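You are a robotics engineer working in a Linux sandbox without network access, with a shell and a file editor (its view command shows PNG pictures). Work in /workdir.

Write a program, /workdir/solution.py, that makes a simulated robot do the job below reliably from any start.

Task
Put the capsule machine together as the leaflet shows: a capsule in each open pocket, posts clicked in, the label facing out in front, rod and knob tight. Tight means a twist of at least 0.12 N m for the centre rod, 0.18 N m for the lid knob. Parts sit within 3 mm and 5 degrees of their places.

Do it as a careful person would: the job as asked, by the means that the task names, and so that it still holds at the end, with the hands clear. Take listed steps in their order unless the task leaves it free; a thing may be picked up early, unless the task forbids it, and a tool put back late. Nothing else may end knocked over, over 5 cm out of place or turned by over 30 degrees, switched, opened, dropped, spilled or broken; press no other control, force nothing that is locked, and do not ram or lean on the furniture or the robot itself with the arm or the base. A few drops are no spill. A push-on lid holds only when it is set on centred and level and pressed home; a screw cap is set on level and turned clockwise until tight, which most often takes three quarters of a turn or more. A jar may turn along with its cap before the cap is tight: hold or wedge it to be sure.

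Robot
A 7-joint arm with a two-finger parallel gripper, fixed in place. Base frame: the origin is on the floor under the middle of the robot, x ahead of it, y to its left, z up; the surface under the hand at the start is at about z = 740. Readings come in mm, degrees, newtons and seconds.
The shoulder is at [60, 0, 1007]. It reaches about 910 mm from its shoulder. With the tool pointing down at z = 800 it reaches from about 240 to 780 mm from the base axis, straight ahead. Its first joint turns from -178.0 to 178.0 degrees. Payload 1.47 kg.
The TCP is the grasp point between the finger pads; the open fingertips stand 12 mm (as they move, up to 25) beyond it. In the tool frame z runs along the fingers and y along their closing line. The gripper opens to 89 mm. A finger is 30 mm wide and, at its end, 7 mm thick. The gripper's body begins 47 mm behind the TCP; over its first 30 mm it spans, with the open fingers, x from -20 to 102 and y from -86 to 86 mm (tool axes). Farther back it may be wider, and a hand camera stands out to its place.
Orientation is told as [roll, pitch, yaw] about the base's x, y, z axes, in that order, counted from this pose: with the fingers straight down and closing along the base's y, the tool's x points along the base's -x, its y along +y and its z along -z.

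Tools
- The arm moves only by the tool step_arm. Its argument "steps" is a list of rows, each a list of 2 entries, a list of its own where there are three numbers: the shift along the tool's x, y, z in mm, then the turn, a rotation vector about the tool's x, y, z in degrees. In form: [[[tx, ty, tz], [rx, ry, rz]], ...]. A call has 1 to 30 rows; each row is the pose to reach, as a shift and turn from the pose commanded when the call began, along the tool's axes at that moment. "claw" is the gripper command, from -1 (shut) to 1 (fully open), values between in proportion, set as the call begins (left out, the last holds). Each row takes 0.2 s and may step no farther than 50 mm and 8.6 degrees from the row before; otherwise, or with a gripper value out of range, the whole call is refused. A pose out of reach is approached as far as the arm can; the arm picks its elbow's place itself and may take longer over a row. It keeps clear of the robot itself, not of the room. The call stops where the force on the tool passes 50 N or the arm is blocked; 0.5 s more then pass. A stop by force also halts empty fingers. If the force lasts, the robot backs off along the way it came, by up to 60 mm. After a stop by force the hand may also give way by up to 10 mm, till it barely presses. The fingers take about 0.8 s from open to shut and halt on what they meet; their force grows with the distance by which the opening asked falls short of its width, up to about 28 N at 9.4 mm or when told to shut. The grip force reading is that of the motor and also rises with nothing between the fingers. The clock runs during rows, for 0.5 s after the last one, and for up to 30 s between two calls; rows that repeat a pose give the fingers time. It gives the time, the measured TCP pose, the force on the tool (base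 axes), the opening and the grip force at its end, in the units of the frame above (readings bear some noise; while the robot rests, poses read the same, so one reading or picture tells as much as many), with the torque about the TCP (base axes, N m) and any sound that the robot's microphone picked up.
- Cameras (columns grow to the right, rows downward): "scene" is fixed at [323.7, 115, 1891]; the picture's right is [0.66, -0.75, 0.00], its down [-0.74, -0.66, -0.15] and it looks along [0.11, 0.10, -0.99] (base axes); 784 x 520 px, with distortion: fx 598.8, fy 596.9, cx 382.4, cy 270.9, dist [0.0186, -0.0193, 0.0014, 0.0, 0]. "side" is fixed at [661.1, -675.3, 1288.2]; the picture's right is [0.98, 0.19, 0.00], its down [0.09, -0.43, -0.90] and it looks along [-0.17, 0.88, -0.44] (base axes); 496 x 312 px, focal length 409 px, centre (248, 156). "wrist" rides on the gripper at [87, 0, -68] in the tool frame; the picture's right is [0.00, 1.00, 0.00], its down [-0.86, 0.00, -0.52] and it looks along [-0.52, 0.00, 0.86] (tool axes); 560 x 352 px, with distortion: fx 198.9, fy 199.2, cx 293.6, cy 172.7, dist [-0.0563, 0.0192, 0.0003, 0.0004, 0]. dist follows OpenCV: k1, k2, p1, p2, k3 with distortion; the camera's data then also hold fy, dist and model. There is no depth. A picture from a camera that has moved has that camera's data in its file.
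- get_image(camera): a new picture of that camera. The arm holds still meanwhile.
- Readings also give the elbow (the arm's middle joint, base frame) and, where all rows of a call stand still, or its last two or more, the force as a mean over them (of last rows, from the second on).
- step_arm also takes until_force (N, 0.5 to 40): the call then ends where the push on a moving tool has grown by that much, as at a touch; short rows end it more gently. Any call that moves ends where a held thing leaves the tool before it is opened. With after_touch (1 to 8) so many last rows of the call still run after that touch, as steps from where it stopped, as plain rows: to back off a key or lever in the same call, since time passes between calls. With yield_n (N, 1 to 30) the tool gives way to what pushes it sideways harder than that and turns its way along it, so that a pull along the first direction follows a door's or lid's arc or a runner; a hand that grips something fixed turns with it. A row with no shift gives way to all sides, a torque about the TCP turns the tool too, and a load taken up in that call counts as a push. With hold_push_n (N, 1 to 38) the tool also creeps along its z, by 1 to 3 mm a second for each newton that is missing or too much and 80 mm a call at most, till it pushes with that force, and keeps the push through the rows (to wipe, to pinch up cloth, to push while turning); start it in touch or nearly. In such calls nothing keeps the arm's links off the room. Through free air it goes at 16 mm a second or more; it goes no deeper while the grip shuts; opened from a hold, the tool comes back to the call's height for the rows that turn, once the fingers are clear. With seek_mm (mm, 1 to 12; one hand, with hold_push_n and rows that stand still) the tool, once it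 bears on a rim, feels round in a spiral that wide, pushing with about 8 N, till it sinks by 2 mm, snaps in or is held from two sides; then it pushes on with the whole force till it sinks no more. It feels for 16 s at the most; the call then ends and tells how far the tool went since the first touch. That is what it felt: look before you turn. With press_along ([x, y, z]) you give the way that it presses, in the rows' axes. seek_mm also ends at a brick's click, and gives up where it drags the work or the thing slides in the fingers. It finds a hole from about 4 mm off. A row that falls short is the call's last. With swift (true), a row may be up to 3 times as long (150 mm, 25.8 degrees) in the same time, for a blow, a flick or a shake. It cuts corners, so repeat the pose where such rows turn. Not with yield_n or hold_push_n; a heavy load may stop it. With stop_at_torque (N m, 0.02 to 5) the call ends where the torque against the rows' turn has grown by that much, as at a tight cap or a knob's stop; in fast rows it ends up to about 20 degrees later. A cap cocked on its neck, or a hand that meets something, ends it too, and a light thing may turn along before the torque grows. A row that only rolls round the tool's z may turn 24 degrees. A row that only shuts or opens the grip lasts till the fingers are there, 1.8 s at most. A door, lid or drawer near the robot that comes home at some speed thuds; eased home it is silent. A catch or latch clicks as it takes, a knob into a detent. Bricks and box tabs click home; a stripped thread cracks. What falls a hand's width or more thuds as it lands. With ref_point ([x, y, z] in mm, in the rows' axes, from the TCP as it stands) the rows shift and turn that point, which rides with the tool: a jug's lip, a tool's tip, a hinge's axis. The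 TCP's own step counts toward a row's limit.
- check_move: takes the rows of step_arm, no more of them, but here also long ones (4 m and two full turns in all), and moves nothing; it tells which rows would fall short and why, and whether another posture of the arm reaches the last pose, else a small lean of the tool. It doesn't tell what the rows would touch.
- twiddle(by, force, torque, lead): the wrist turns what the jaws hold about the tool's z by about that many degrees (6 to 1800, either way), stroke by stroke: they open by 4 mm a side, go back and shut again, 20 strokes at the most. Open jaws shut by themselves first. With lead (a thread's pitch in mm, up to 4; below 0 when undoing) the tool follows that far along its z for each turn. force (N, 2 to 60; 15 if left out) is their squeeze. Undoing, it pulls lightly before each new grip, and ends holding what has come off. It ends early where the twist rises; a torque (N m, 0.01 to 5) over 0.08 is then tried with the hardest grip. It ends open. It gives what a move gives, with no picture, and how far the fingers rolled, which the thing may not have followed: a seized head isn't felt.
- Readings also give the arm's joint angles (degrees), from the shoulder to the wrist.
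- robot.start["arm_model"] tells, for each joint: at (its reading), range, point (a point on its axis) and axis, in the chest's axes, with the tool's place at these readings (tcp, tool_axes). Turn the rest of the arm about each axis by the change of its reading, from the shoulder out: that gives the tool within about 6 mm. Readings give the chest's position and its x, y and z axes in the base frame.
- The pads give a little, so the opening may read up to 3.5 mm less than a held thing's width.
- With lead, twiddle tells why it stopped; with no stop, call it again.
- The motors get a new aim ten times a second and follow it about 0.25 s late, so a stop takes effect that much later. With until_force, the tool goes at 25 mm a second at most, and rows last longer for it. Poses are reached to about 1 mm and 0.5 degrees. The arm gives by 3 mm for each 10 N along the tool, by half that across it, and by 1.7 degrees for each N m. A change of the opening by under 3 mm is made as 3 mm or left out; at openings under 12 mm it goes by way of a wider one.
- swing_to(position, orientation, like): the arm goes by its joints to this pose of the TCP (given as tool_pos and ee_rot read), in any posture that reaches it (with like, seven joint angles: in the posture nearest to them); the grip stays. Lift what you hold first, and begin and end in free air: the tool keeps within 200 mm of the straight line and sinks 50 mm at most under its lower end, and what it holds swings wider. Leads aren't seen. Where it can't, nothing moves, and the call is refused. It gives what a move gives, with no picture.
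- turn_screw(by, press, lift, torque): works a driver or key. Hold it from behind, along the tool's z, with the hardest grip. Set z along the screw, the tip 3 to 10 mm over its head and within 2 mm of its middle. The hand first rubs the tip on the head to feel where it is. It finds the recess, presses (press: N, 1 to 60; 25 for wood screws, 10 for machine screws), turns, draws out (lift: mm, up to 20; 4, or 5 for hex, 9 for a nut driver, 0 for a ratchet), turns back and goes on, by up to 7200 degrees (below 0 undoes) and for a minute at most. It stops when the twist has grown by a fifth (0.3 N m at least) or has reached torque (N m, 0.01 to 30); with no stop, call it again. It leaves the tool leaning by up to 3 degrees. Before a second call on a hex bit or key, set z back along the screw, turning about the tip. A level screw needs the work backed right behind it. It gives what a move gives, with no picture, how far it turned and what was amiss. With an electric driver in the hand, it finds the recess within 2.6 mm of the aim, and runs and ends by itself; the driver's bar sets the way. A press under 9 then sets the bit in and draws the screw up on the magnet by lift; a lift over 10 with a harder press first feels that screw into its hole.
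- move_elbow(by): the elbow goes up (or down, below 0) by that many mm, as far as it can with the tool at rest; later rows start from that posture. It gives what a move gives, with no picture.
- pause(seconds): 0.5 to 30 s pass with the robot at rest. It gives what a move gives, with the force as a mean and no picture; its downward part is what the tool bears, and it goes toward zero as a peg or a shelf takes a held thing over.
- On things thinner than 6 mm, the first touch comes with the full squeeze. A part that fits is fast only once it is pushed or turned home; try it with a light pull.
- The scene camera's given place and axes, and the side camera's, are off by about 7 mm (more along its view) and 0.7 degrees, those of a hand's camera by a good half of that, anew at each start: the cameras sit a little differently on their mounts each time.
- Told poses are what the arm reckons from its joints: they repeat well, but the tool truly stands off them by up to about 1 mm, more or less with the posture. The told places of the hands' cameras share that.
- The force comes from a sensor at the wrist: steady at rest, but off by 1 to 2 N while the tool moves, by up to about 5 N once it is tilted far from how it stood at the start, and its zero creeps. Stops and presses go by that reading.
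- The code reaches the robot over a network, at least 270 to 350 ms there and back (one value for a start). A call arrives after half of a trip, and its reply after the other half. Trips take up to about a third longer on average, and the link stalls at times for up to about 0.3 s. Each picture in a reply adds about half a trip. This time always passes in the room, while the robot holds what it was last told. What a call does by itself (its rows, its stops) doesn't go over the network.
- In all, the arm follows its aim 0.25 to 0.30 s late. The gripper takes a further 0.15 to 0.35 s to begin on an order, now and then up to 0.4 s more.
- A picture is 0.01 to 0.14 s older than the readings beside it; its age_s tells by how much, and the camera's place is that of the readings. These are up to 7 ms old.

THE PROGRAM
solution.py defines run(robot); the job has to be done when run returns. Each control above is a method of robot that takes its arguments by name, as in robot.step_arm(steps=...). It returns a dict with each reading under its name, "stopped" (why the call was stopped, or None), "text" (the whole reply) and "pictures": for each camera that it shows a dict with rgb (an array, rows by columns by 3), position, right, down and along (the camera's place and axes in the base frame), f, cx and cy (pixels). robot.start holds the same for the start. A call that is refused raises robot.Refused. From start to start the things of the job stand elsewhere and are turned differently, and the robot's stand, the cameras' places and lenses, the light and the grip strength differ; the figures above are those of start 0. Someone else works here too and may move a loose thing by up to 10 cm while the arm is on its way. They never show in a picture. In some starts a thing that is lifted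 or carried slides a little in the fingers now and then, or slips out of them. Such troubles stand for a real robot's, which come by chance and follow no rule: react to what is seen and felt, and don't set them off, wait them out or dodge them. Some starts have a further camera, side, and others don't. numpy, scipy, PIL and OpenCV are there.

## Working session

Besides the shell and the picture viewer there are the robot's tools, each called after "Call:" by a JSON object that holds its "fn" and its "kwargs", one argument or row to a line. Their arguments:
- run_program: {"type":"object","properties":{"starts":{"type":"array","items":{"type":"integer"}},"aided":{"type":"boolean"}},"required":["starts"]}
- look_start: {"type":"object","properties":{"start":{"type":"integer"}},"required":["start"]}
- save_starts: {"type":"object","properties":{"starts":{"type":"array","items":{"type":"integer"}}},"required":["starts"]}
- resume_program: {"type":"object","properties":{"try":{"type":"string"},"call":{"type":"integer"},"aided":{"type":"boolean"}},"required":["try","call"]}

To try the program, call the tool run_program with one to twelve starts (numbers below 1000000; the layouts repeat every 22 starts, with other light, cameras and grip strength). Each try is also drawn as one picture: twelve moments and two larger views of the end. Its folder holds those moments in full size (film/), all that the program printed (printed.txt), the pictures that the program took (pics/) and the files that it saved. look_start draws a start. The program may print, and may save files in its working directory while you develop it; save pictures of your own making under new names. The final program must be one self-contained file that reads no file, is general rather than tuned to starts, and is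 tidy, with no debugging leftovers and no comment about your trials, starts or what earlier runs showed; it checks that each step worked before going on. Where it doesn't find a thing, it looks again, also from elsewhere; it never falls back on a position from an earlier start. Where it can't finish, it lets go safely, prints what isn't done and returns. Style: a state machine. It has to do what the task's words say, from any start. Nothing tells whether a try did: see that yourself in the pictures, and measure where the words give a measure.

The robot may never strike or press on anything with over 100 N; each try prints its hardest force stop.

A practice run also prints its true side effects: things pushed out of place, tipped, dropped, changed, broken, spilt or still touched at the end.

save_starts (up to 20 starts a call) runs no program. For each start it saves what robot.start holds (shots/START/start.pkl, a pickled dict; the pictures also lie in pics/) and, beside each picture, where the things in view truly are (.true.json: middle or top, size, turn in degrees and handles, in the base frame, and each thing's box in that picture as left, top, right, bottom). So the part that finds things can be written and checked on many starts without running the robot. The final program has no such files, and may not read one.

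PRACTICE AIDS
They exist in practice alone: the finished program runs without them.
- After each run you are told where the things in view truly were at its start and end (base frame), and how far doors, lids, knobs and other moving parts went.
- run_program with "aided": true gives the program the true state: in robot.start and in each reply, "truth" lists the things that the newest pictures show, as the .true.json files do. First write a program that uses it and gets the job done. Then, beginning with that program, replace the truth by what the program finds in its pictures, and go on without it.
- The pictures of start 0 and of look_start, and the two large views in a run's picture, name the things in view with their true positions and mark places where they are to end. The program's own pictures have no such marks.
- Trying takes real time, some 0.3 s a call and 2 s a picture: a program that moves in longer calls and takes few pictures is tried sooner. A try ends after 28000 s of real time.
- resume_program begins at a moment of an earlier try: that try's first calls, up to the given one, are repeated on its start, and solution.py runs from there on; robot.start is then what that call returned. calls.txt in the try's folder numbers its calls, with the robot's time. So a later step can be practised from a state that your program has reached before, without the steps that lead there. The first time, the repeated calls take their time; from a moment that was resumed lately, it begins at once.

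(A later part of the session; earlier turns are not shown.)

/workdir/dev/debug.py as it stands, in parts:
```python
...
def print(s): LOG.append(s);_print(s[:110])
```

```bash
cd /workdir && sed -n 258,735p dev/src/7_job.py
```

```text
            if quality > SEEN and self.in_rack(rider, pose):
                rider.pose = pose
        shape, others = part.shape, self.things(part)
        guesses = [shifted(self.place_of(part), HANDLING[shape].proud * UP),
                   *(slot @ stance for slot in self.free_slots(part) for stance in stances(shape))]
        if shape is PANE:
            guesses += [slot @ frame(z=10, roll=lean) for slot in self.free_slots(part) for lean in (-22, 22)]
        if shape is CAPSULE:
            guesses += [frame(*seed, pitch=180) for picture in wide
                        for seed in picture.blobs("orange", TABLE + shape.height, 550, 1300)]
        if part.pose is not None:
            guesses.append(part.pose)
        if part.slot is None:
            guesses += [pose for pose, _ in sightings(pictures, shape, self.table, others)[:3]]
        pose, quality = self.likeliest(pictures, part, guesses, decoys)
        trail = f"{quality:.2f}"  #D
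        grid = table_grid(self.table, 10, 15)
        nearby = [(close, grid[np.linalg.norm((grid - near)[:, :2], axis=1) < 150])] if close else []
        for views, seeds in (*nearby, (wide, grid)):
            if quality < 0.75 and len(seeds):
                hunted = self.likeliest(pictures, part, hunt(views, shape, seeds, self.table, others, random), decoys)
                trail += f" {hunted[1]:.2f}"  #D
                pose, quality = hunted if hunted[1] > quality + 0.05 else (pose, quality)
        log(f"search {trail} {pose is not None and show(pose)}", pictures, [(shape, pose)] * (pose is not None))  #D
        return pose, quality

    def way_round(self, pictures, part):
        """Which way round a found part lies, and the quality of the fit."""
        guesses = flips(part.shape, part.pose)
        ground = grounded([carry(part.pose, part.shape.middle)], self.things(part))[0]
        if part.shape in SQUAT:
            attitudes = [frame(), frame(pitch=180), *(frame(yaw=yaw, pitch=90) for yaw in range(0, 360, 30))]
            guesses += [laid_on(part.shape, ground, attitude) for attitude in attitudes]
        if part.shape in (DRAWER, MECHANISM):
            lying = [laid_on(part.shape, ground, frame(yaw=yaw, pitch=90) @ frame(yaw=side))
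                     for yaw in range(0, 360, 10) for side in range(0, 360 // part.symmetry, 90)]
            guesses += [pose for picture in pictures for pose in search(picture, part.shape, lying, 30)]
        pose, quality = self.likeliest(pictures, part, guesses, [])
        if part.shape is PANE and pose is not None:
            worth = (lambda flip: label_match(pictures, flip)) if part.symmetry == 1 else (lambda flip: flip[2, 2])
            pose = max(flips(PANE, pose), key=worth)
        if part.shape in MARKS and pose is not None:
            pose = max(flips(part.shape, pose)[::3], key=lambda flip: mark_match(pictures, part.shape, flip))
        log(f"confirm {quality:.2f} {pose is not None and show(pose)}", pictures, [(part.shape, pose)] * (pose is not None))  #D
        return pose, quality


# ---------------------------------------------------------------- the state machine

PATIENCE = 16    # setbacks with one part before the job is given up
HOVER = 16.0    # height over the first rim at which a carried part is measured
PECKS = [np.zeros(3), *(radius * heading(360 * k / count + 180 * (k % 2))
                        for radius, count in ((0.9, 4), (1.5, 8), (2.4, 12)) for k in range(count))]


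class Job:
    """Each state is a method that returns the next state; a Setback leads to the state recover."""

    def __init__(self, robot):
        self.robot, self.arm, self.scene = robot, Arm(robot), Scene()
        self.random = np.random.default_rng(0)
        self.part = None         # the part that is being fitted
        self.setbacks = 0        # with this part
        self.mishaps = 0         # setbacks since it was last picked up
        self.last_seen = None    # a point near which it should be
        self.decoys = []         # points at which something else looked like it
        self.grip = None
        self.failed_grips = []   # those that did not get hold of it where it lies now
        self.held = None         # its pose in the tool's frame
        self.first_held = None   # the same as the fingers shut
        self.is_felt = False     # its height in the fingers has been felt since
        self.source = None       # the pose from which it was taken
        self.turn = None         # which of its place's look-alike turns it goes to
        self.aside = None        # the pose at which it is put down instead, for a new grip
        self.misfit = False      # it has to come out of its place again

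    def run(self):
        state = self.survey
        while state is not None:
            self.arm.is_wary = self.setbacks > 0
            try:
                state = state()
            except (Setback, self.robot.Refused) as trouble:
                log("SETBACK")  #D
                print(f"{self.part.name if self.part else 'survey'}: {trouble}")
                self.setbacks += 1
                state = self.recover if self.setbacks <= PATIENCE + 4 else None
        left = [part.name for part in self.scene.parts if not part.done]
        print("Not done: " + ", ".join(left) if left else "The capsule machine is assembled.")

    # ---- states

    def survey(self):
        """Looks over the table, calibrates the hand camera on the machine body and finds the parts."""
        arm, scene = self.arm, self.scene
        arm.camera.correction = np.eye(4)
        pictures = self.sweep()
        scene.table = table_outline(pictures)
        if scene.table is None:
            raise Setback("the table does not show")
        found = [pose for picture in pictures for pose, _ in sightings([picture], BODY, scene.table, [])[:2]]
        body, support = calibrate(pictures, found) if found else (None, 0.0)
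        if support < SEEN:
            raise Setback("the machine body does not show")
        scene.body.pose = body
        scene.leaflet.pose = find_leaflet(pictures, scene.table, arm.kinematics.shoulder)
        scene.take_stock(pictures, [RACK])
        if scene.rack.pose is None:
            raise Setback("the rack does not show")
        if not scene.fill_rack(pictures):
            loaded = [*scene.things(), (Shape([box(143, 80, 0, 170)]), scene.rack.pose)]
            pictures += [arm.look_at(carry(side, [0, 0, 80]), 300, yaw_of(side) + 90, loaded, pitches=(-20, -10, -30))
                         for side in look_alikes(scene.rack.pose, 2)]
            if not scene.fill_rack(pictures):
                raise Setback("the label does not show")
        pictures += self.look_around(carry(body, [0, 0, 100]), 200, (135, 45, -45, -135))
        body, support = calibrate(pictures, [body, *(body @ frame(x, y) for x, y in oblong(12, 12))])
        if support < 0.6:
            raise Setback("the machine body does not show clearly")
        scene.body.pose, scene.table = facing_front(pictures, body), table_outline(pictures[:3])
        log(f"calibrated {support:.2f} {show(arm.camera.correction)} body {show(scene.body.pose)} leaflet {scene.leaflet.pose is not None}")  #D
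        scene.take_stock(pictures)
        scene.fixtures += [(SURROUNDINGS, frame(*(a + b) / 2, TABLE, bearing(b - a) - 90))
                           for a, b in table_sides(scene.table)[:2]]
        return self.next_part

    def next_part(self):
        if self.part is not None:
            self.part.done = True
        checkpoint(self)  #D
        self.part = next((part for part in self.scene.parts if not part.done), None)
        if self.part is None:
            return self.finish
        log(f"=== {self.part.name}")  #D
        self.setbacks, self.mishaps, self.decoys, self.failed_grips = 0, 0, [], []
        self.misfit, self.arm.sounds = False, ""
        self.last_seen = None if self.part.pose is None else self.part.pose[:3, 3]
        return self.sight_rod if self.part.shape is KNOB else self.approach

    def sight_rod(self):
        """Measures where the tip of the rod is, since the rod may lean a little."""
        scene, rod = self.scene, self.part.base
        place = scene.body.pose @ rod.place
        pictures = self.look_around(carry(place, ROD.height * UP), 160, (110, 0, -110))
        fits = [refine(pictures, ROD_TIP, shifted(place, offset), (2, 2, 2, 0, 0, 0), scene.things(rod))
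                for offset in [(0, 0), *oblong(1.5, 1.5)]]
        pose, quality = max(fits, key=lambda fit: fit[1])
        log(f"tip q {quality:.2f} {show(inverse(place) @ pose)}", pictures, [(ROD_TIP, pose)])  #D
        if quality > SEEN:
            rod.seat = inverse(scene.body.pose) @ shifted(place, (pose - place)[:2, 3])
        return self.approach

    def find(self):
        """Looks for the part all over the table and where it was last seen, then closely at what is found."""
        part, scene = self.part, self.scene
        wide = self.sweep()
        scene.find_machine(wide)
        scene.take_stock(wide, left_out=part)
        if self.last_seen is None and part.shape in PATCHES:
            glimpses = sightings(wide, part.shape, scene.table, scene.things(part))
            self.last_seen = glimpses[0][0][:3, 3] if glimpses else None
        close = [] if self.last_seen is None else self.look_closely()
        if self.sits_right(close):
            return self.secure
        part.pose, quality = scene.seek(close, wide, part, self.last_seen, self.decoys, self.random)
        if quality < GLIMPSED:
            part.pose = None
            raise Setback("it does not show anywhere")
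        middle = carry(part.pose, part.shape.middle)
        if not close or np.linalg.norm((middle - self.last_seen)[:2]) > 50:
            before, self.last_seen = self.last_seen, middle
            close = self.look_closely()
            self.last_seen = before
            if self.sits_right(close):
                return self.secure
        part.pose, quality = scene.way_round(close, part)
        if quality < SEEN or (quality < SURE - 0.03 * len(self.decoys) and not scene.in_rack(part, part.pose)):
            part.pose = None
            self.decoys.append(middle)
            raise Setback("what looked like it is something else")
        self.last_seen = middle
        return self.approach

    def approach(self):
        """Measures the part from close by, and plans how to take it."""
        part, arm, scene = self.part, self.arm, self.scene
        if part.pose is None:
            return self.find
        if not self.plan(self.fresh_grips()):
            return self.make_room
        tool = part.pose @ self.grip.tool
        point, yaw = carry(tool, self.grip.pinch[:3, 3]), yaw_of(tool @ frame(yaw=90)) - 90
        yaws = [yaw]
        if part.shape is BRUSH or not stands_on_table(part.pose):
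            yaws.insert(0, yaw + np.copysign(75, (arm.kinematics.azimuth(point) - yaw) % 360 - 180))
        pictures = [arm.look_at(point, 170, each, scene.things()) for each in yaws][::-1]
        if scene.in_rack(part, part.pose) and not scene.track(scene.rack, pictures, part) and self.setbacks % 3 < 2:
            raise Setback("the rack is not where it was")
        pose, quality = scene.measure(pictures, part, part.pose)
        log(f"close q {quality:.2f} change {show(inverse(part.pose) @ pose)} at {show(pose)}", pictures, [(part.shape, pose)])  #D
        if quality < SEEN + 0.05 - 0.03 * self.setbacks:
            raise Setback("it is not where it was seen")
        distance, angle = gap(part.pose, pose)
        part.pose, self.last_seen = pose, carry(pose, part.shape.middle)
        if (distance > 3 or angle > 4 or tilt_of(pose) > TIPPED) and not self.plan(self.fresh_grips()):
            return self.make_room
        return self.grasp

    def make_room(self):
        """Chooses what to do about a part that cannot be gripped as it lies."""
        pose, is_pane = self.part.pose, self.part.shape is PANE
        if is_pane and abs(pose[2, 1]) > 0.7:
            return self.slide_pane
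        if is_pane and pose[2, 2] > 0.7 and self.mishaps < 2 and self.raising(pose).play > 1:
            return self.raise_pane
        return self.slide

    def slide(self):
        """Draws a part that cannot be gripped into the open by its top."""
        part, scene = self.part, self.scene
        middle, skin = carry(part.pose, part.shape.middle), carry(part.pose, part.shape.skin)
        others = scene.things(part)
        options = [sliding_moves([middle[:2], middle[:2] + 70 * unit((spot - middle)[:2])])
                   for spot in free_spots(scene.table, self.arm.kinematics.shoulder, others, middle, 8)]
        options.sort(key=lambda moves: hindrance(skin, moves, others))
        top = skin[skin[:, 2] > skin[:, 2].max() - 3].mean(0)
        has_moved = not scene.in_rack(part, part.pose) and self.drag(options, top, 0, 4)
        raise Setback("it was slid into the open" if has_moved else "there is no way to grip it")

    def slide_pane(self):
        """Draws a flat pane along till its top edge overhangs the table. If need be, it is first turned in the open."""
        part, scene, kinematics = self.part, self.scene, self.arm.kinematics
        middle, skin, others = carry(part.pose, PANE.middle), carry(part.pose, PANE.skin), scene.things(part)
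        if self.raising(part.pose).play > 3 and self.mishaps < 2 and abs(middle[2] - TABLE) < 8:
            return self.raise_pane
        ends = [end for end in ledges(scene.table, kinematics.shoulder)
                if self.mishaps < 2 or np.linalg.norm(end - middle) > 60]
        least, route, turn = np.inf, None, 0
        for (cost, way), angle in itertools.product(roomy_routes(scene.table, kinematics, others, skin, middle, ends),
                                                    sorted(range(-180, 180, 15), key=abs)):
            cost += 2 * abs(angle) + 150 * bool(angle)
            play = self.raising(frame(*way[-1], angle) @ shifted(part.pose, -middle)).play if cost < least else 0
            cost += 50 * max(14 - play, 0)
            if play > 6 and cost < least:
                least, route, turn = cost, way, angle
        if route is None:
            raise Setback("there is no room at the table's edge")
        if turn:
            spots = free_spots(scene.table, kinematics.shoulder, others, middle)
            route = roomy_routes(scene.table, kinematics, others, skin, middle, spots)[0][1]
        self.mishaps = 0
        if not self.drag([sliding_moves(route, turn)], middle + 2 * UP, WIDE_OPEN, 6):
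            return self.slide
        raise Setback("it lies flat and was slid along")

    def raise_pane(self):
        """Tips up a pane that leans, or overhangs the table's edge, and shuts the fingers on it."""
        part, arm, things = self.part, self.arm, self.scene.things()
        raising = self.raising(part.pose)
        part.pose, way = raising.pane, raising.way
        self.mishaps += 1
        if not self.plan([raising.grip]):
            raise Setback("there is no way to raise it")
        part.pose = raising.pane
        arm.set_jaws(raising.opening)
        arm.travel(way[0], things)
        if not arm.follow([row for a, b in zip(way, way[1:]) for row in between(a, b, 4, 2)], until_force=6):
            raise Setback("the fingers ran into something")
        log(f"raised play {raising.play:.0f} F {arm.reply['ft_force']}", [arm.picture()], [(PANE, part.pose)])  #D
        self.shut_on(self.grip)
        return self.lift

    def grasp(self):
        """Shuts the fingers on the part. On corners of the lid's ten-sided boss, they go on to its flats."""
        part, arm = self.part, self.arm
        self.failed_grips.append(self.grip)
        if part.shape is PANE and self.scene.in_rack(part, part.pose):
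            self.straddle_pane()
        else:
            self.reach_round(part.pose, self.grip)
        self.shut_on(self.grip)
        self.failed_grips = []
        if part.shape is LID and arm.opening > self.grip.width + 1 and self.mishaps < 2:
            self.mishaps += 1
            arm.set_jaws(self.grip.loose)
            self.withdraw(self.grip.depth + 20)
            part.pose = part.pose @ frame(yaw=90)
            return self.approach
        return self.lift

    def lift(self):
        part, arm = self.part, self.arm
        self.source, self.mishaps, self.misfit, self.is_felt = part.pose, 0, False, False
        miss = carry(inverse(arm.pose), (part.pose @ self.grip.tool)[:3, 3])
        self.held = self.first_held = frame(miss[0], 0, miss[2]) @ inverse(self.grip.tool)
        arm.gripped = arm.opening
        log(f"grip w {arm.opening} F {arm.reply['ft_force']} miss {miss.round(1)}")  #D
        in_rack, bearing_before = self.scene.in_rack(part, self.source), arm.reply["ft_force"][2]
        start = arm.aim
        if not arm.move(shifted(start, HANDLING[part.shape].draw * UP), 10):
            raise Setback("it does not come up")
        log(f"lifted F {arm.reply['ft_force']}")  #D
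        if in_rack and arm.reply["ft_force"][2] < bearing_before - 3.5:
            arm.move(start, 4, until_force=12)
            self.let_go()
            raise Setback("it sticks in the rack")
        stood_square = in_rack and abs(angles_of(self.source)[1]) < 2
        return self.settle if part.shape is PANE and not stood_square else self.bring

    def settle(self):
        """Sets the foot of a long part on the table, to feel how far it has slid in the fingers.
        A pane, which then stands square by itself, is gripped anew."""
        part, arm, others = self.part, self.arm, self.scene.things(self.part)
        poses = np.array(self.stopovers(True)[1])
        margins = arm.kinematics.solve(frame(z=45) @ poses @ inverse(self.first_held))[1]
        pose = best_station(arm.kinematics, poses[margins > 2], self.grip, self.grip.loose, 45, others)[1]
        self.is_felt = True
        if pose is None:
            return self.bring
        target = pose @ inverse(self.first_held)
        arm.travel(shifted(target, 45 * UP), others, carry(self.held, part.shape.skin))
        for _ in range(2):
            arm.move(shifted(target, -12 * UP), 2, until_force=3.5)
        log(f"settled {(arm.pose - target)[2, 3]:.1f} fit {show(inverse(self.first_held) @ self.held)}")  #D
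        if part.shape is PANE:
            arm.gripped, self.first_held, target = 0.0, inverse(self.grip.tool), pose @ self.grip.tool
            arm.set_jaws(self.grip.loose)
            arm.move(shifted(arm.aim, (target - arm.aim)[2, 3] * UP), 4, until_force=6)
            arm.move(target, 4, until_force=6)
            self.shut_on(self.grip)
            arm.gripped = arm.opening
        self.held = self.first_held = self.first_held @ frame(z=(target - arm.pose)[2, 3])
        arm.move(shifted(arm.aim, 25 * UP), 10)
        return self.bring

    def bring(self):
        """Carries the part over its goal, and measures there how it sits in the hand."""
        part, arm, scene = self.part, self.arm, self.scene
        hover = shifted(self.goal() @ inverse(self.held), (self.catches()[0] + HOVER) * UP)
        arm.travel(hover, scene.things(part), carry(self.held, part.shape.skin))
        picture = arm.picture()
        doubt = 0.7 if self.mishaps or self.is_felt else 2
        self.held = fit_in_hand(picture, part.shape, self.first_held, self.grip.pinch, doubt, not self.is_felt)
        part.pose = picture.tool @ self.held
        if part.slot is not None and not self.is_felt and gap(self.held, self.first_held)[0] > 3:
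            return self.settle
        if self.aside is None and not scene.track(scene.body, [picture], part):
            self.mishaps += 1
            raise Setback("the machine is not where it was")
        if self.aside is not None and scene.in_rack(part, self.aside):
            slot = inverse(scene.rack.pose) @ self.aside
            scene.track(scene.rack, [picture], part)
            self.aside = scene.rack.pose @ slot
        return self.insert

    def insert(self):
        """Lowers the part by feel; where it catches on a rim, tries again a little to the side."""
        part, arm, handling = self.part, self.arm, HANDLING[self.part.shape]
        goal, catches = self.goal(), np.array(self.catches())
        slack = max(catches.min() - 15, handling.proud + 3.3)
        if self.aside is not None:
            slack = max(slack, 6 if self.scene.in_rack(part, goal) else 20)
        stretch = (3, 0.7, 0) if part.shape in (PANE, DRAWER) else (1, 1, 0)
        height = catches[0] + HOVER - 3
        for peck in PECKS[:13 if self.setbacks == 0 else None]:
            target = shifted(goal @ inverse(self.held), carry(frame(yaw=yaw_of(goal)), peck * stretch))
            start = shifted(target, height * UP)
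            lifted = shifted(arm.aim, max(start[2, 3] - arm.aim[2, 3], 0) * UP)
            arm.follow([*between(arm.aim, lifted, 10, 5), *between(lifted, start, 10, 3)])
            height = self.sink(target, catches, 4)
            if height > slack and abs(catches - height).min() > 4:
                height = self.sink(target, catches, 11)
            log(f"sunk {show(inverse(goal) @ arm.pose @ self.held)} F {arm.reply['ft_force']} M {arm.reply['moment']}")  #D
            if height < -5:
                raise Setback("it meets nothing where its seat should be")
            if height < slack:
                break
            height += 3.5
        else:
            raise Setback("it does not go in")
        in_line = np.linalg.norm((arm.pose - goal)[:2, 3]) < 2 and tilt_of(arm.pose @ POINT_DOWN) < 2
        return self.screw if handling.torque and in_line and self.aside is None else self.release

    def release(self):
        self.let_go()
        self.arm.set_jaws(self.grip.loose)
        self.withdraw(self.grip.depth + 20)
        if self.aside is None:
            return self.check
        raise Setback("it was put down for a new grip")

    def check(self):
        """Looks whether the part sits in its place."""
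        part, scene = self.part, self.scene
        stopped_short = (part.pose - scene.place_of(part))[2, 3] > 3.5 and not HANDLING[part.shape].proud
        picture = self.arm.picture()
        scene.track(scene.body, [picture], part)
        if not scene.sits_in_place([picture], part):
            raise Setback("it does not show in its place")
        return self.probe if stopped_short else self.secure

    def secure(self):
        last_steps = {ROD: self.screw, KNOB: self.screw, POST: self.click, PANE: self.probe}
        return last_steps.get(self.part.shape, self.next_part)

    def probe(self):
        """Feels whether the part has gone all the way in."""
        self.misfit = self.feel_top() > 2.5
        self.withdraw(20)
        if self.misfit:
            raise Setback("it does not go all the way in")
        return self.read_label if self.part.shape is PANE and self.part.symmetry == 1 else self.next_part

    def read_label(self):
        pane, things = self.part.pose, self.scene.things()
        pictures = [self.arm.look_at(carry(pane, LABEL.mean(0)), 200, yaw_of(side) + 90, things)
                    for side in look_alikes(pane, 2)]
        outward, inward = (label_match(pictures, side) for side in look_alikes(pane, 2))
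        log(f"reads {outward:.2f} {inward:.2f}", pictures, [(PANE, pane)])  #D
        self.misfit = inward > outward + 0.2
        if self.misfit:
            raise Setback("its label faces in")
        return self.next_part

    def click(self):
        """Presses on the post with the shut fingers, harder step by step, till it is heard to click."""
        arm = self.arm
        before = self.feel_top()
        for _ in range(12):
            if "snap" in arm.sounds or "click" in arm.sounds or arm.reply["ft_force"][2] > 40:
                break
            arm.move(shifted(arm.aim, -3 * UP), 1.5)
        log(f"press F {arm.reply['ft_force']} {arm.pose[2, 3]:.1f} {arm.sounds}")  #D
        after = self.feel_top(again=True)
        self.withdraw(20)
        if after > 2.5 or not ("snap" in arm.sounds or "click" in arm.sounds or after < max(before - 1, 0.8)):
            self.misfit = after > 4 or self.setbacks % 2 == 1
            raise Setback("it does not click in")
        return self.next_part

    def screw(self):
        """Turns the rod or the knob by its top, stroke by stroke, till it is hard to turn."""
        part, arm, handling = self.part, self.arm, HANDLING[self.part.shape]
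        if arm.gripped:
            self.let_go()
            part.seated = True
        else:
            rise = self.feel_top()
            self.withdraw(20)
            self.take_in_place(grips(part.shape)[:1], rise)
        for _ in range(int(handling.proud / THREAD_PITCH / 2.5) + 3):
            arm.call("twiddle", by=900, lead=THREAD_PITCH, torque=handling.torque)
            log(f"twiddle {arm.pose[2, 3]:.1f} {extra(arm.reply)}")  #D
            if arm.stopped:
                break
        verdict = arm.stopped
        arm.set_jaws(self.grip.loose)
        self.withdraw(self.grip.depth + 20)
        self.scene.track(self.scene.body, [arm.picture()], part)
        rise = self.feel_top()
        self.withdraw(20)
        if rise > 2.2:
            self.take_in_place(grips(part.shape)[:1], rise)
            self.misfit = bool(verdict) or rise > handling.proud - 1
            if verdict:
                arm.call("twiddle", by=-900, lead=-THREAD_PITCH)
            raise Setback("it does not screw down")
        return self.tighten

    def tighten(self):
        """Gives the last twist in small steps, and measures it at rest. The rod's thin shaft would
        slip in the fingers, so it is taken by its collar."""
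        arm, shape = self.arm, self.part.shape
        asked = HANDLING[shape].torque
        collar = [Grip(ROD, frame(z=72, pitch=tilt), 22, -np.sign(tilt) * 9, 6) for tilt in (-40, -50, 55)]
        self.grip, pose = self.station(collar if shape is ROD else grips(shape)[:9], 0)
        self.reach_round(pose, self.grip)
        axis = frame(*carry(arm.pose, self.grip.pinch[:3, 3]))
```

```bash
cd /workdir && cat > solution.py <<'E'
import numpy as np
from scipy.spatial.transform import Rotation as R
def run(robot):
    s=robot.start
    print(s['text'])
    Rm=R.from_euler('xyz',s['ee_rot'],degrees=True).as_matrix()@np.diag([-1,1,-1])
    up=Rm.T@[0,0,1]
    rows=[[list(up*k),[0,0,0]] for k in range(20,300,20)]
    print(robot.check_move(steps=rows)['text'])
    r=robot.step_arm(steps=rows)
    print(r['text'])
E
```

```text
(no output)
```

Call:
{"fn": "resume_program", "kwargs": {
  "try": "041_start189",
  "call": 545
}}

```text
start 189: the program ran to its end; ended at 1347 s after 2 calls; force stops 0; side effects: none; picture: runs/042_start189/film.png
truly, at the start (base frame, mm): machine body middle [500.0, -149.0, 790.0], turned -176.0 degrees; coin drawer middle [304.0, -182.0, 777.0], turned 76.0 degrees; coin mechanism middle [381.0, -282.0, 769.0], turned 9.0 degrees; deck plate middle [561.0, 28.0, 754.0], turned -95.0 degrees; capsule wheel middle [364.0, 21.0, 755.0], turned -98.0 degrees; brush plate middle [566.0, -265.0, 755.0], turned -95.0 degrees; toy capsule middle [266.0, -439.0, 756.0], turned -174.0 degrees; toy capsule middle [389.0, -516.0, 756.0], turned -87.0 degrees; toy capsule middle [296.0, -378.0, 756.0], turned -85.0 degrees; plain pane middle [540.0, 285.0, 797.0], turned 13.0 degrees; plain pane middle [549.0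, 248.0, 797.0], turned 13.0 degrees; plain pane middle [557.0, 211.0, 797.0], turned 13.0 degrees; front pane middle [565.0, 174.0, 797.0], turned 13.0 degrees; machine lid middle [549.0, -588.0, 753.0], turned -169.0 degrees; corner post middle [424.0, 255.0, 806.0], turned -77.0 degrees; corner post middle [436.0, 201.0, 806.0], turned -77.0 degrees
truly, at the end (base frame, mm): machine body middle [500.0, -149.0, 790.0], turned -176.0 degrees; coin drawer middle [531.0, -138.0, 788.0], turned -176.0 degrees; coin mechanism middle [525.0, -72.0, 811.0], turned -176.0 degrees; deck plate middle [500.0, -152.0, 848.0], turned -176.0 degrees; capsule wheel middle [500.0, -153.0, 854.0], turned -86.0 degrees; brush plate middle [462.0, -155.0, 858.0], turned -176.0 degrees; toy capsule middle [535.0, -150.0, 855.0], turned -109.0 degrees; toy capsule middle [501.0, -189.0, 855.0], turned -82.0 degrees; toy capsule middle [497.0, -118.0, 855.0], turned 39.0 degrees; plain pane middle [540.0, 285.0, 797.0], turned 13.0 degrees; plain pane middle [282.0, -172.0, 741.0], turned -23.0 degrees; plain pane middle [430.0, -157.0, 889.0], turned -86.0 degrees; front pane middle [496.0, -81.0, 889.0], turned -176.0 degrees; machine lid middle [549.0, -588.0, 753.0], turned -169.0 degrees; corner post middle [434.0, -228.0, 884.0], turned -86.0 degrees; corner post middle [424.0, -86.0, 884.0], turned 4.0 degrees
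clock: 1345.3
tool_pos: [274.2, -157.4, 801.7]
ee_rot: [0.5, 44.8, 120.5]
ft_force: [-1.2, -0.7, 0.6]
mean force: [-1.16, -0.79, 0.55]
moment: [0.08, -0.1, 0.13]
gripper_width: 88.8
gripper_force: 0.1
joint angles: [-35.4, -28.8, 6.3, 180.9, -121.9, 22.1, 148.1]
elbow: [-14.1, 60.1, 1289.1]
joints allow a turn about the tool's z of: [30.0, -30.0]
chest position: [-0.0, 0.0, 1007.1]
chest axes: [[1.0, 0.0, 0.0], [0.0, 1.0, 0.0], [0.0, 0.0, 1.0]]
would fall short: row 1, 2, 3, 4, 5, 6, 7, 8, 9, 10, 11, 12, 13, 14 (row 1: the arm would meet the robot's body; short by 16.0 mm and 0.0 degrees; another posture of the arm reaches the last pose)
clock: 1346.8
tool_pos: [274.2, -157.1, 805.3]
ee_rot: [0.5, 44.8, 120.5]
ft_force: [-1.0, -0.9, 0.4]
moment: [0.07, -0.09, 0.12]
gripper_width: 88.8
gripper_force: 0.1
joint angles: [-38.8, -30.6, 9.8, 180.9, -120.9, 19.6, 147.5]
elbow: [-16.1, 73.0, 1285.8]
out of reach, approached as far as the arm can: row 1 (row 1: the arm would meet the robot's body; short by 16.0 mm and 0.0 degrees)
joints allow a turn about the tool's z of: [30.0, 0.0]
chest position: [-0.0, 0.0, 1007.1]
chest axes: [[1.0, 0.0, 0.0], [0.0, 1.0, 0.0], [0.0, 0.0, 1.0]]
```

```bash
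cd /workdir && cp dev/final_v10.py solution.py && cat dev/src/6_plan.py
```

```text
# ---------------------------------------------------------------- choosing a grip

class Handling:
    """How a shape is gripped and set in."""

    def __init__(self, widths, floor, catches, holds=(), handle=(0, 0), draw=25, proud=0.0, torque=None):
        self.widths = widths      # the width between the jaws for each yaw of the hand, the best first
        self.floor = floor        # how low on the standing part the fingertips go
        self.catches = catches    # heights over its place at which it may catch on a rim
        self.holds = holds        # pose and width of further grips, for when it lies awkwardly
        self.handle = handle      # where on it the fingers meet
        self.draw = draw          # how far it is first lifted straight up
        self.proud = proud        # how high it stands before it is clicked or screwed home
        self.torque = torque      # the twist, in N m, from which on it is tight


HANDLING = {
    DRAWER: Handling({0: 6, 90: 31.6}, 52, (90, 84, 6),
                     [(frame(z=62), 6), (frame(z=60, yaw=90), 31.6), (frame(z=18, yaw=90), 38.4)]),
    MECHANISM: Handling({0: 28.6, 180: 28.6}, 41, (58, 50),
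                        [(frame(0, 2, 45), 28.6), (frame(0, 2, 7), 28.6), (frame(0, 0, 32, 90), 59),
                         (frame(0, -10, 35, 90), 60)], handle=(0, 2)),
    DECK: Handling({yaw: 20 for yaw in range(0, 360, 90)}, 8, (6,),
                   [(frame(yaw=yaw) @ frame(0, -50, 2.5, roll=90), 5) for yaw in range(0, 360, 90)]),
    WHEEL: Handling({0: 29}, 13, (23, 5), [(frame(0, -48, 5.1, roll=90), 10.2)]),
    BRUSH: Handling({90: 6, 270: 6, 0: 35.4, 180: 35.4}, 22, (13,),
                    [(frame(2, 0, 30), 35.4), (frame(0, 0, 17.7, 90), 37.8), (frame(12, 50, 7), 13),
                     (frame(12, -50, 7), 13)], handle=(2, 0)),
    CAPSULE: Handling({0: 29.5}, 13.5, (10,), [(frame(z=z), 29.5 if z > 18 else 31) for z in (8, 12, 16, 19)]),
    ROD: Handling({0: 7.5}, 132, (52, 45, 37), [(frame(z=92), 7), (frame(z=71), 22)],
                  draw=44, proud=6.3, torque=0.12),
    POST: Handling({0: 18}, 86, (12,), [(frame(z=z), 18) for z in (95, 60, 35)], proud=2.0),
    PANE: Handling({0: 3, 180: 3}, 75, (100,),
                   [(frame(x, 0, z), 3) for x, z in [(0, 88), (-50, 88), (50, 88), *oblong(56, 12, y=44)]]),
    LID: Handling({yaw: 38 for yaw in range(0, 180, 36)}, 13.5, (38, 7)),
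    KNOB: Handling({0: 28}, 4, (12.4,), [(frame(z=z), 28) for z in (17, 8)], proud=4.4, torque=0.18),
}


class Grip:
    """The hand at a hold on a part, with the point of the pads that lies aside and inset from their tip."""

    def __init__(self, shape, hold, width, aside=0.0, inset=0.0, cost=0.0):
        self.width, self.cost = width, cost
        self.wide, self.loose = (width + 11 + 3 * (width > 4), max(width + 7, 14)) if width else (0, 0)
        self.pinch = frame(aside, 0, tip_length(width) - inset)
        self.tool = hold @ POINT_DOWN @ inverse(self.pinch)
        points = carry(inverse(self.tool), shape.skin)
        self.depth = tip_length(width) - points[abs(points[:, 0]) < 25, 2].min()


@lru_cache(maxsize=None)
def grips(shape):
    """All grips that keep the hand clear of the part itself, the most trusted first."""
    handling, found = HANDLING[shape], []
    inset = min(15, (shape.height - handling.floor) / 2)
    tilts = [0] if shape is CAPSULE else range(-60, 61, 5)
    for tilt, (yaw, width) in itertools.product(tilts, handling.widths.items()):
        aside = (15 - inset) * min(1, abs(tilt) / 25)    # a leaning finger holds with its lower corner
        height = handling.floor + heading(abs(tilt)) @ [inset, 15 - aside, 0]
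        cost = 0.15 * abs(tilt) + 2 * (tilt != 0) + 4 * (width != next(iter(handling.widths.values())))
        hold = frame(*handling.handle, height, yaw, tilt)
        found.append(Grip(shape, hold, width, -np.sign(tilt) * aside, inset, cost))
    for (hold, width), turn, tilt, (aside, inset) in itertools.product(
            handling.holds, (0, 180), range(-135, 136, 15), [(0, 13), (0, 7), (0, 3), (-9, 6), (9, 6)]):
        if not turn or shape in (MECHANISM, DECK, WHEEL, BRUSH, PANE):
            cost = 12 + 0.05 * abs(tilt) + 0.2 * abs(aside) - 0.3 * inset + 8 * (inset < 5)
            found.append(Grip(shape, hold @ frame(yaw=turn, pitch=tilt), width, aside, inset, cost))
    clear = [grip for grip in found if shape.distance(carry(grip.tool, hand(grip.wide).skin)).min() > 0.3
             and hand(grip.width + 2).distance(carry(inverse(grip.tool), shape.skin)).min() > 0]
    return sorted(clear, key=lambda grip: grip.cost)


def look_alikes(pose, symmetry):
    if not symmetry and tilt_of(pose) > 3:    # start a round thing from where its y axis is level
        pose = pose @ frame(yaw=np.degrees(np.arctan2(pose[2, 1], pose[2, 0])))
    return [pose @ frame(yaw=turn) for turn in np.arange(0, 360, 360 / (symmetry or 24))]


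def best_station(kinematics, poses, grip, opening, rise, things):
    """Of a part's poses, the one that leaves most room to the hand as it holds, lifts and backs off."""
    best = -np.inf, None
    points = np.vstack([hand(opening).skin, hand(grip.width).skin[::3]])
    tools = np.array(poses) @ grip.tool
    poses = np.array(poses)[(tools[:, 2, :3] @ points.T).min(1) + tools[:, 2, 3] > TABLE + 0.5]
    if not len(poses):
        return best
    paths = np.stack([*(frame(z=k * rise) @ poses @ grip.tool for k in (0, 0.5, 1)),
                      *(poses @ grip.tool @ frame(z=-k * (grip.depth + 20)) for k in (0.3, 0.6, 1))], 1)
    joints, margins = kinematics.solve(paths.reshape(-1, 4, 4))
    for pose, path, angles, margin in zip(poses, paths, joints.reshape(-1, 6, 7), margins.reshape(-1, 6)):
        if margin.min() < -1.5 or np.ptp(angles[:, 6]) > 90:
            continue
        ease = np.interp(margin.min(), [-1.5, 3, 20], [-6, 0.5, 4]) - 0.005 * abs(angles[0, 6])
        if ease + 8 > best[0] and room_for(points, path[:1], things)[0] > 0.5:
            room = min(room_for(points, path, things).min(), kinematics.room(angles, things).min() - 15, 8)
            if room > 0.5 and ease + room_worth(room) > best[0]:
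                best = ease + room_worth(room), pose
    return best


def room_worth(room):
    return np.interp(room, [0, 2, 8], [-4, 4, 8])


def choose_grip(kinematics, shape, options, sources, targets, rise, things):
    """Of some grips, the one that serves best at both ends, with its source and target."""
    best = -np.inf, None
    for grip in options:
        if best[1] and grip.cost > min(best[1][0].cost + 10, 24 - best[0]):
            break
        taking, source = best_station(kinematics, sources, grip, grip.wide, HANDLING[shape].draw, things)
        if taking + 12 - grip.cost > best[0]:
            giving, target = best_station(kinematics, targets, grip, grip.loose, rise, things)
            if taking + giving - grip.cost > best[0]:
                best = taking + giving - grip.cost, (grip, source, target)
    return best[1]


def free_spots(table, shoulder, things, near, count=3):
    """Points on the table with much room round them, in easy reach and not far from a point."""
    grid = table_grid(table, 25, 80)
    room = distance_to(grid + 10 * UP, things, 130)
    reach = np.linalg.norm((grid - shoulder)[:, :2], axis=1)
    worth = room - 0.08 * np.linalg.norm(grid - near, axis=1) - 0.5 * np.maximum(abs(reach - 560) - 70, 0)
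    spots = []
    for _ in range(count):
        spots.append(grid[worth.argmax()])
        worth[np.linalg.norm(grid - spots[-1], axis=1) < 100] = -np.inf
    return spots


def laid_on(shape, point, attitude):
    """The pose in which a part with this attitude rests on a point."""
    points = carry(attitude, shape.skin)
    return shifted(attitude, point - [*points[:, :2].mean(0), points[:, 2].min()])


def flattened(shape, pose, things):
    """The nearest pose in which a part rests level on one of its sides."""
    side = max((*pose[:3, :3].T, *-pose[:3, :3].T), key=lambda axis: axis[2])
    attitude = twist([0, 0, 0, *Rotation.align_vectors([UP], [side])[0].as_rotvec(degrees=True)]) @ pose
    if shape in LYING_PITCH and abs(attitude[2, 2]) < 0.5:
        attitude = frame(yaw=bearing(pose[:3, 2]), pitch=LYING_PITCH[shape])
    return laid_on(shape, grounded([carry(pose, shape.skin).mean(0)], things)[0], attitude)


def fingertips_on(shape):
    """The shut fingers set on a part's top, upright or leaning on one corner."""
    return [Grip(shape, frame(0, 0, shape.height, yaw, tilt), 0, -15 * np.sign(tilt))
            for tilt in sorted(range(-40, 41, 5), key=abs) for yaw in (0, 180)]


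# ---------------------------------------------------------------- sliding a part
# A pane that lies flat is wider than the jaws open. So it is slid part way over the table's edge,
# where one pad gets under it and tips it up about its foot till both fingers get round it.

LEDGE = 21.0    # how far the pane's middle stays within the table's edge
RAISING_LEAN = 45.0
RAISING_WAY = [(116, 15), (112, -7), (88, -8.5), (83, 10)]    # distance and elevation of the lower pad's tip


def ledges(table, shoulder):
    """Points along the table's near edge for the middle of a pane that overhangs it."""
    a, b = min(table_sides(table), key=lambda side: np.linalg.norm(sum(side) / 2 - shoulder[:2]))
    return [carry(frame(*point, TABLE, bearing(b - a)), [0, LEDGE - inside(table, point), 0])
            for point in np.linspace(a, b, 35)[4:-4]]


class Raising:
    """How a pane that lies over the table's edge is tipped up, and how much play that leaves the arm."""
    opening = 34.0

    def __init__(self, kinematics, table, flat, grip, things):
        pivot = frame(*flat[:2, 3], TABLE, bearing(flat[:3, 2]) + 90)
        left, right = (inside(table, carry(pivot, [x, -PANE.height, 0])) for x in (-48, 48))
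        self.grip, self.play = grip, -min(left, right) - 15
        self.pane = pivot @ frame(z=1.5, roll=RAISING_LEAN) @ frame(yaw=180 * (flat[2, 1] < 0))
        tool = self.pane @ grip.tool
        pad = carry(tool, [0, -np.sign(tool[2, 1]) * self.opening / 2, tip_length(self.opening)])
        aside = np.clip(left - right, -48, 48)    # toward the corner that overhangs more
        self.way = [shifted(tool, carry(pivot @ frame(roll=-elevation), [aside, -distance, 0]) - pad)
                    for distance, elevation in RAISING_WAY] + [shifted(tool, aside * pivot[:3, 0])]
        if self.play > 0:
            joints, margins = kinematics.solve([*self.way, tool, tool @ frame(z=-45)])
            points = np.vstack([carry(pose, hand(self.opening).skin) for pose in self.way])
            self.play = min(margins.min(), kinematics.room(joints, things).min() - 15, 90 - np.ptp(joints[:, 6]),
                            distance_to(points, things, 40).min() - 10,
                            *(-2 * inside(table, point) for point in points[points[:, 2] < TABLE + 4]))


class Righting:
    """The same for a pane that leans on something: it is pushed upright by the very top of its back."""
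    opening = 20.0

    def __init__(self, leaning, grip, things):
        self.grip, self.pane = grip, frame(*leaning[:3, 3], yaw_of(leaning))
        turning = np.array([leaning, *between(leaning, self.pane, 1, 4)]) @ frame(z=grip.depth - 5) @ grip.tool
        self.way = [turning[0] @ frame(z=-25), *turning, self.pane @ grip.tool]
        self.play = room_for(hand(self.opening).skin, self.way, [t for t in things if t[0] is not PANE]).min()


def roomy_routes(table, kinematics, things, skin, start, ends):
    """For each of ends, the cost and the route that leave most room to a flat part, the hand and the arm."""
    grid = np.vstack([start, *ends, table_grid(table, 20, 25)])
    points = grid[:, None] + thinned(skin, 100) - start
    points[..., 2] = TABLE + 3
    reach = np.linalg.norm((grid - kinematics.shoulder)[:, :2], axis=1)
    joints = kinematics.solve([frame(*point) @ POINT_DOWN for point in grid])[0]
    room = np.min([distance_to(points, things, 25).min(1), [inside(table, point) / 2 for point in grid],
                   distance_to(grid + 120 * UP, things) - 45, kinematics.room(joints, things),
                   (reach - 240) / 2, (780 - reach) / 2], 0)
    steps = cdist(grid[:, :2], grid[:, :2])
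    weights = (steps < 46) * (steps + 1) * (1 + (np.maximum(25 - room, 0) / 8) ** 4)
    costs, before = dijkstra(weights, indices=0, return_predecessors=True)
    routes = [[index + 1] for index in range(len(ends))]
    for route in routes:
        while before[route[0]] >= 0:
            route.insert(0, before[route[0]])
    return sorted(((costs[route[-1]], grid[route]) for route in routes), key=lambda option: option[0])


def sliding_moves(route, turn=0.0):
    """Moves that take a part along a route and turn it at the end. As it turns it goes round in small
    circles, since the table then holds it back less."""
    corners = [frame(*point[:2]) for point in route]
    corners += [frame(*(route[-1] + 12 * heading(15 * yaw))[:2], yaw=yaw)
                for yaw in np.linspace(0, turn, int(abs(turn) / 2.5))]
    way = [pose for a, b in zip(corners, corners[1:]) for pose in between(a, b, 12, 5)]
    return np.array([corners[0], *way]) @ inverse(corners[0])


def pressing_way(kinematics, moves, point, opening, things):
    """Tool poses that keep the fingertips on a point of a sliding part, for as many of its moves as may be."""
    best = -np.inf, []
    for tilt, yaw in itertools.product((0, 25, -25, 45, -45), range(0, 360, 30 if opening else 15)):
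        tools = moves @ frame(*point, yaw, tilt) @ POINT_DOWN @ frame(15 * np.sign(tilt), 0, -tip_length(opening))
        joints, margins = kinematics.solve(tools, fold=180)
        if margins[:5].min() < 0:
            continue
        room = np.minimum(room_for(hand(opening).skin, frame(z=10) @ tools, things),
                          kinematics.room(joints, things) - 12)
        is_free = (margins > 0) & (room > np.clip(room[0] - 1, 2, 10))
        count = np.argmin([*is_free & (abs(np.diff(joints[:, 6], prepend=joints[0, 6])) < 90), False])
        worth = count - 0.2 * abs(tilt) + 0.5 * min(room[0], 12) + 0.2 * min(margins[0], 10)
        best = (worth, tools[:count]) if count >= min(len(moves), 5) and worth > best[0] else best
    return best[1]


def hindrance(skin, moves, things):
    """How many of a sliding part's moves lead through things, tall ones above all."""
    points, total = np.array([carry(move, thinned(skin, 80)) for move in moves]), 0
    for height, weight in ((3, 1), (28, 5)):
        points[..., 2] = TABLE + height
        total += weight * (distance_to(points, things, 5).min(1) < 3).sum()
    return total
```

```bash
cd /workdir && cat dev/src/1_geom.py; cat dev/debug.py
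```

```text
"""Assembles the capsule machine as its leaflet shows.

Parts are found by fitting outline models to pictures of the hand camera, which is first
calibrated on the machine body. A state machine then takes each part through
find, grasp, carry, insert and check. Units are mm, degrees and newtons; poses are 4 x 4 matrices.
"""
import copy
import itertools
import warnings
from functools import cached_property, lru_cache

import cv2
import numpy as np
from scipy.linalg import null_space
from scipy.sparse.csgraph import dijkstra
from scipy.spatial.distance import cdist
from scipy.spatial.transform import Rotation

TABLE = 740.0
UP = np.array([0.0, 0.0, 1.0])


# ---------------------------------------------------------------- poses

def frame(x=0.0, y=0.0, z=0.0, yaw=0.0, pitch=0.0, roll=0.0):
    pose = np.eye(4)
    pose[:3, :3] = Rotation.from_euler("xyz", [roll, pitch, yaw], degrees=True).as_matrix()
    pose[:3, 3] = x, y, z
    return pose


def twist(values):
    """The pose for a shift and a rotation vector."""
    pose = np.eye(4)
    pose[:3, :3] = cv2.Rodrigues(np.radians(np.asarray(values[3:6], float)))[0]
    pose[:3, 3] = values[:3]
    return pose


def inverse(pose):
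    return np.linalg.inv(pose)


def carry(pose, points):
    return np.asarray(points, float) @ pose[:3, :3].T + pose[:3, 3]


def shifted(pose, shift):
    pose = pose.copy()
    pose[:len(shift), 3] += shift
    return pose


def turn_of(pose):
    return Rotation.from_matrix(pose[:3, :3]).as_rotvec(degrees=True)


def angles_of(pose):
    with warnings.catch_warnings():
        warnings.simplefilter("ignore")    # with the hand level, roll and yaw are not unique
        return Rotation.from_matrix(pose[:3, :3]).as_euler("xyz", degrees=True).tolist()


def yaw_of(pose):
    return np.degrees(np.arctan2(pose[1, 0], pose[0, 0]))


def tilt_of(pose):
    return np.degrees(np.arccos(np.clip(pose[2, 2], -1, 1)))


def gap(a, b):
    """Distance and angle between two poses."""
    return np.linalg.norm(a[:3, 3] - b[:3, 3]), np.linalg.norm(turn_of(inverse(a) @ b))


def between(a, b, step, turn):
    """Poses on the straight way from a to b, no farther apart than step and turn."""
    distance, angle = gap(a, b)
    count = max(1, int(np.ceil(max(distance / step, angle / turn))))
    change = inverse(a) @ b
    values = np.r_[change[:3, 3], turn_of(change)]
    return [a @ twist(values * (i + 1) / count) for i in range(count)]


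def unit(vectors):
    return vectors / (np.linalg.norm(vectors, axis=-1, keepdims=True) + 1e-12)


def bearing(vectors):
    return np.degrees(np.arctan2(vectors[..., 1], vectors[..., 0]))


def heading(angle):
    return np.array([np.cos(np.radians(angle)), np.sin(np.radians(angle)), 0.0])


POINT_DOWN = frame(pitch=180)




# ---- debug
import pickle,re,time,traceback,base64,zlib
SHAPES={k:v for k,v in list(globals().items()) if isinstance(v,Shape)}
NAME={id(v):k for k,v in SHAPES.items()}
class Spy:
    def __init__(s,robot): s.r=robot; s.n=0; s.clock=0; s.start=robot.start; s.Refused=robot.Refused
    def __getattr__(s,k):
        def f(**kw):
            s.n+=1; r=getattr(s.r,k)(**kw); s.truth=r.get('truth'); s.clock=r.get('clock',s.clock)
            if k!='get_image':
                TRACE.append(f"{s.n} {k} { {a:(b if a!='steps' else (len(b),b[-1])) for a,b in kw.items() if a not in('like','position','orientation')} } -> t {r.get('clock')} {r.get('tool_pos')} {r.get('ee_rot')} F {r.get('ft_force')} M {r.get('moment')} w {r.get('gripper_width')} q {r.get('joint angles')} {extra(r)}")
                if 'heard' in r['text'] or (r['stopped'] and 'as was asked' not in r['stopped']): log('  ! '+k+' '+extra(r))
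            return r
        return f
TRACE=[];SPY=None;EV=[]
def extra(r):
    skip=('clock','tool_pos','ee_rot','ft_force','moment','gripper_','joint angles','elbow','chest','joints allow')
    return ' | '.join(l for l in r['text'].split('\n') if not l.startswith(skip)).replace('the force on the tool changed by as much as was asked','TOUCH').replace("; the commanded pose now lies on the row's line, as far along as the tool got",'')
def show(p):
    e=angles_of(p)
    return '['+' '.join(f'{v:.1f}' for v in p[:3,3])+' / '+' '.join(f'{v:.1f}' for v in e)+']'
def overlay(p,fits,k=2):
    im=cv2.resize(np.clip(p.rgb*125,0,255).astype(np.uint8),None,fx=k,fy=k,interpolation=cv2.INTER_CUBIC)
    for (sh,pose),c in zip(fits,itertools.cycle([(0,255,0),(0,255,255),(255,0,255)])):
        pts=visible_edges(p,sh,pose)[0];px=p.project(carry(pose,pts));px=px[p.lookup(p.clear,px)>0]
        for u,v in (px+.5)*k-.5: im[int(round(v)),int(round(u))]=c
    return im
def log(s,pictures=(),fits=()):
    LOG.append(f'{SPY.n}@{SPY.clock:.0f} {s}'.replace('np.float64','').replace('np.float32',''))
    for p in pictures:
        n=getattr(p,'n',0)
        cv2.imwrite(f'o{n:03d}_{s.split()[0]}.jpg',overlay(p,fits)[...,::-1],[1,93,cv2.IMWRITE_JPEG_SAMPLING_FACTOR,cv2.IMWRITE_JPEG_SAMPLING_FACTOR_444])
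        EV.append(dict(n=n,tag=s.split()[0],part=JOB.part and JOB.part.name,told=p.told,opening=p.opening,mount=p.camera.mount,corr=p.camera.correction,fits=[(NAME.get(id(a)),b) for a,b in fits],things=[(NAME.get(id(a)),b) for a,b in JOB.scene.things(JOB.part)],held=getattr(JOB,'held',None),parts=[{k:v for k,v in vars(q).items() if k not in('shape','base')} for q in JOB.scene.everything],last_seen=JOB.last_seen,table=JOB.scene.table,truth=getattr(p,'truth',None),pinch=getattr(getattr(JOB,'grip',None),'pinch',None)))
_pic=Arm.picture
def _p(s):
    p=_pic(s);p.n=SPY.n;p.truth=SPY.truth;return p
Arm.picture=_p
def checkpoint(job):
    sc=job.scene
    st=dict(parts=[{k:v for k,v in vars(p).items() if k not in('shape','base')} for p in sc.everything],table=sc.table,kin=vars(job.arm.kinematics),cam=vars(job.arm.camera),aim=job.arm.aim,reply={k:v for k,v in job.arm.reply.items() if k not in('pictures','truth')},n=SPY.n)
    pickle.dump(st,open(f'cp{SPY.n:03d}.pkl','wb'))
    if ONLY is not None: sc.parts.sort(key=lambda p: not any(o in p.name for o in ONLY))
    nxt=next((p for p in sc.parts if not p.done),None)
    if ONLY is not None and nxt and not any(o in nxt.name for o in ONLY): raise StopIteration
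_fin=Job.finish
def _finish(s):
    if SKIP and s.part is not None and s.part.shape not in (DECK,WHEEL,ROD,LID):
        log('SKIPPED '+s.part.name);s.part.seated=False;return s.next_part
    return _fin(s)
Job.finish=_finish
def debug_run(robot):
    global SPY,JOB
    SPY=Spy(robot);t0=time.process_time()
    try:
        if RESUME:
            st=pickle.loads(zlib.decompress(base64.b64decode(RESUME)));SPY.n=st['n']
            SPY.start=SPY.get_image(camera='scene')
            def init(a,robot):
                a.robot=robot;a.gripped=0.0;a.sounds='';a.kinematics=Kinematics.__new__(Kinematics);vars(a.kinematics).update(st['kin']);a.camera=Camera();vars(a.camera).update(st['cam']);a.take_note(robot.pause(seconds=0.5));a.aim=st['aim'] if gap(st['aim'],a.pose)[0]<2 else a.pose
            Arm.__init__=init
            JOB=Job(SPY);JOB.scene.table=st['table'] if 'table' in st else st['job']['table']
            for p in JOB.scene.everything:
                d=[d for d in st['parts'] if d['name']==p.name][0];vars(p).update({k:v for k,v in d.items() if k not in('place','symmetry')})
                if d.get('fitted'): p.seated=p.done=True
            JOB.survey=JOB.next_part
        else: JOB=Job(SPY)
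        JOB.run()
    except StopIteration: pass
    except Exception: LOG.append(traceback.format_exc());_print(LOG[-1])
    print(f'END calls {SPY.n} clock {SPY.clock:.0f} cpu {time.process_time()-t0:.0f}')
    open('trace.txt','w').write('\n'.join(TRACE));open('log.txt','w').write('\n'.join(LOG));pickle.dump(EV,open('ev.pkl','wb'))
LOG=[];_print=print
def print(s): LOG.append(s);_print(s[:110])
```

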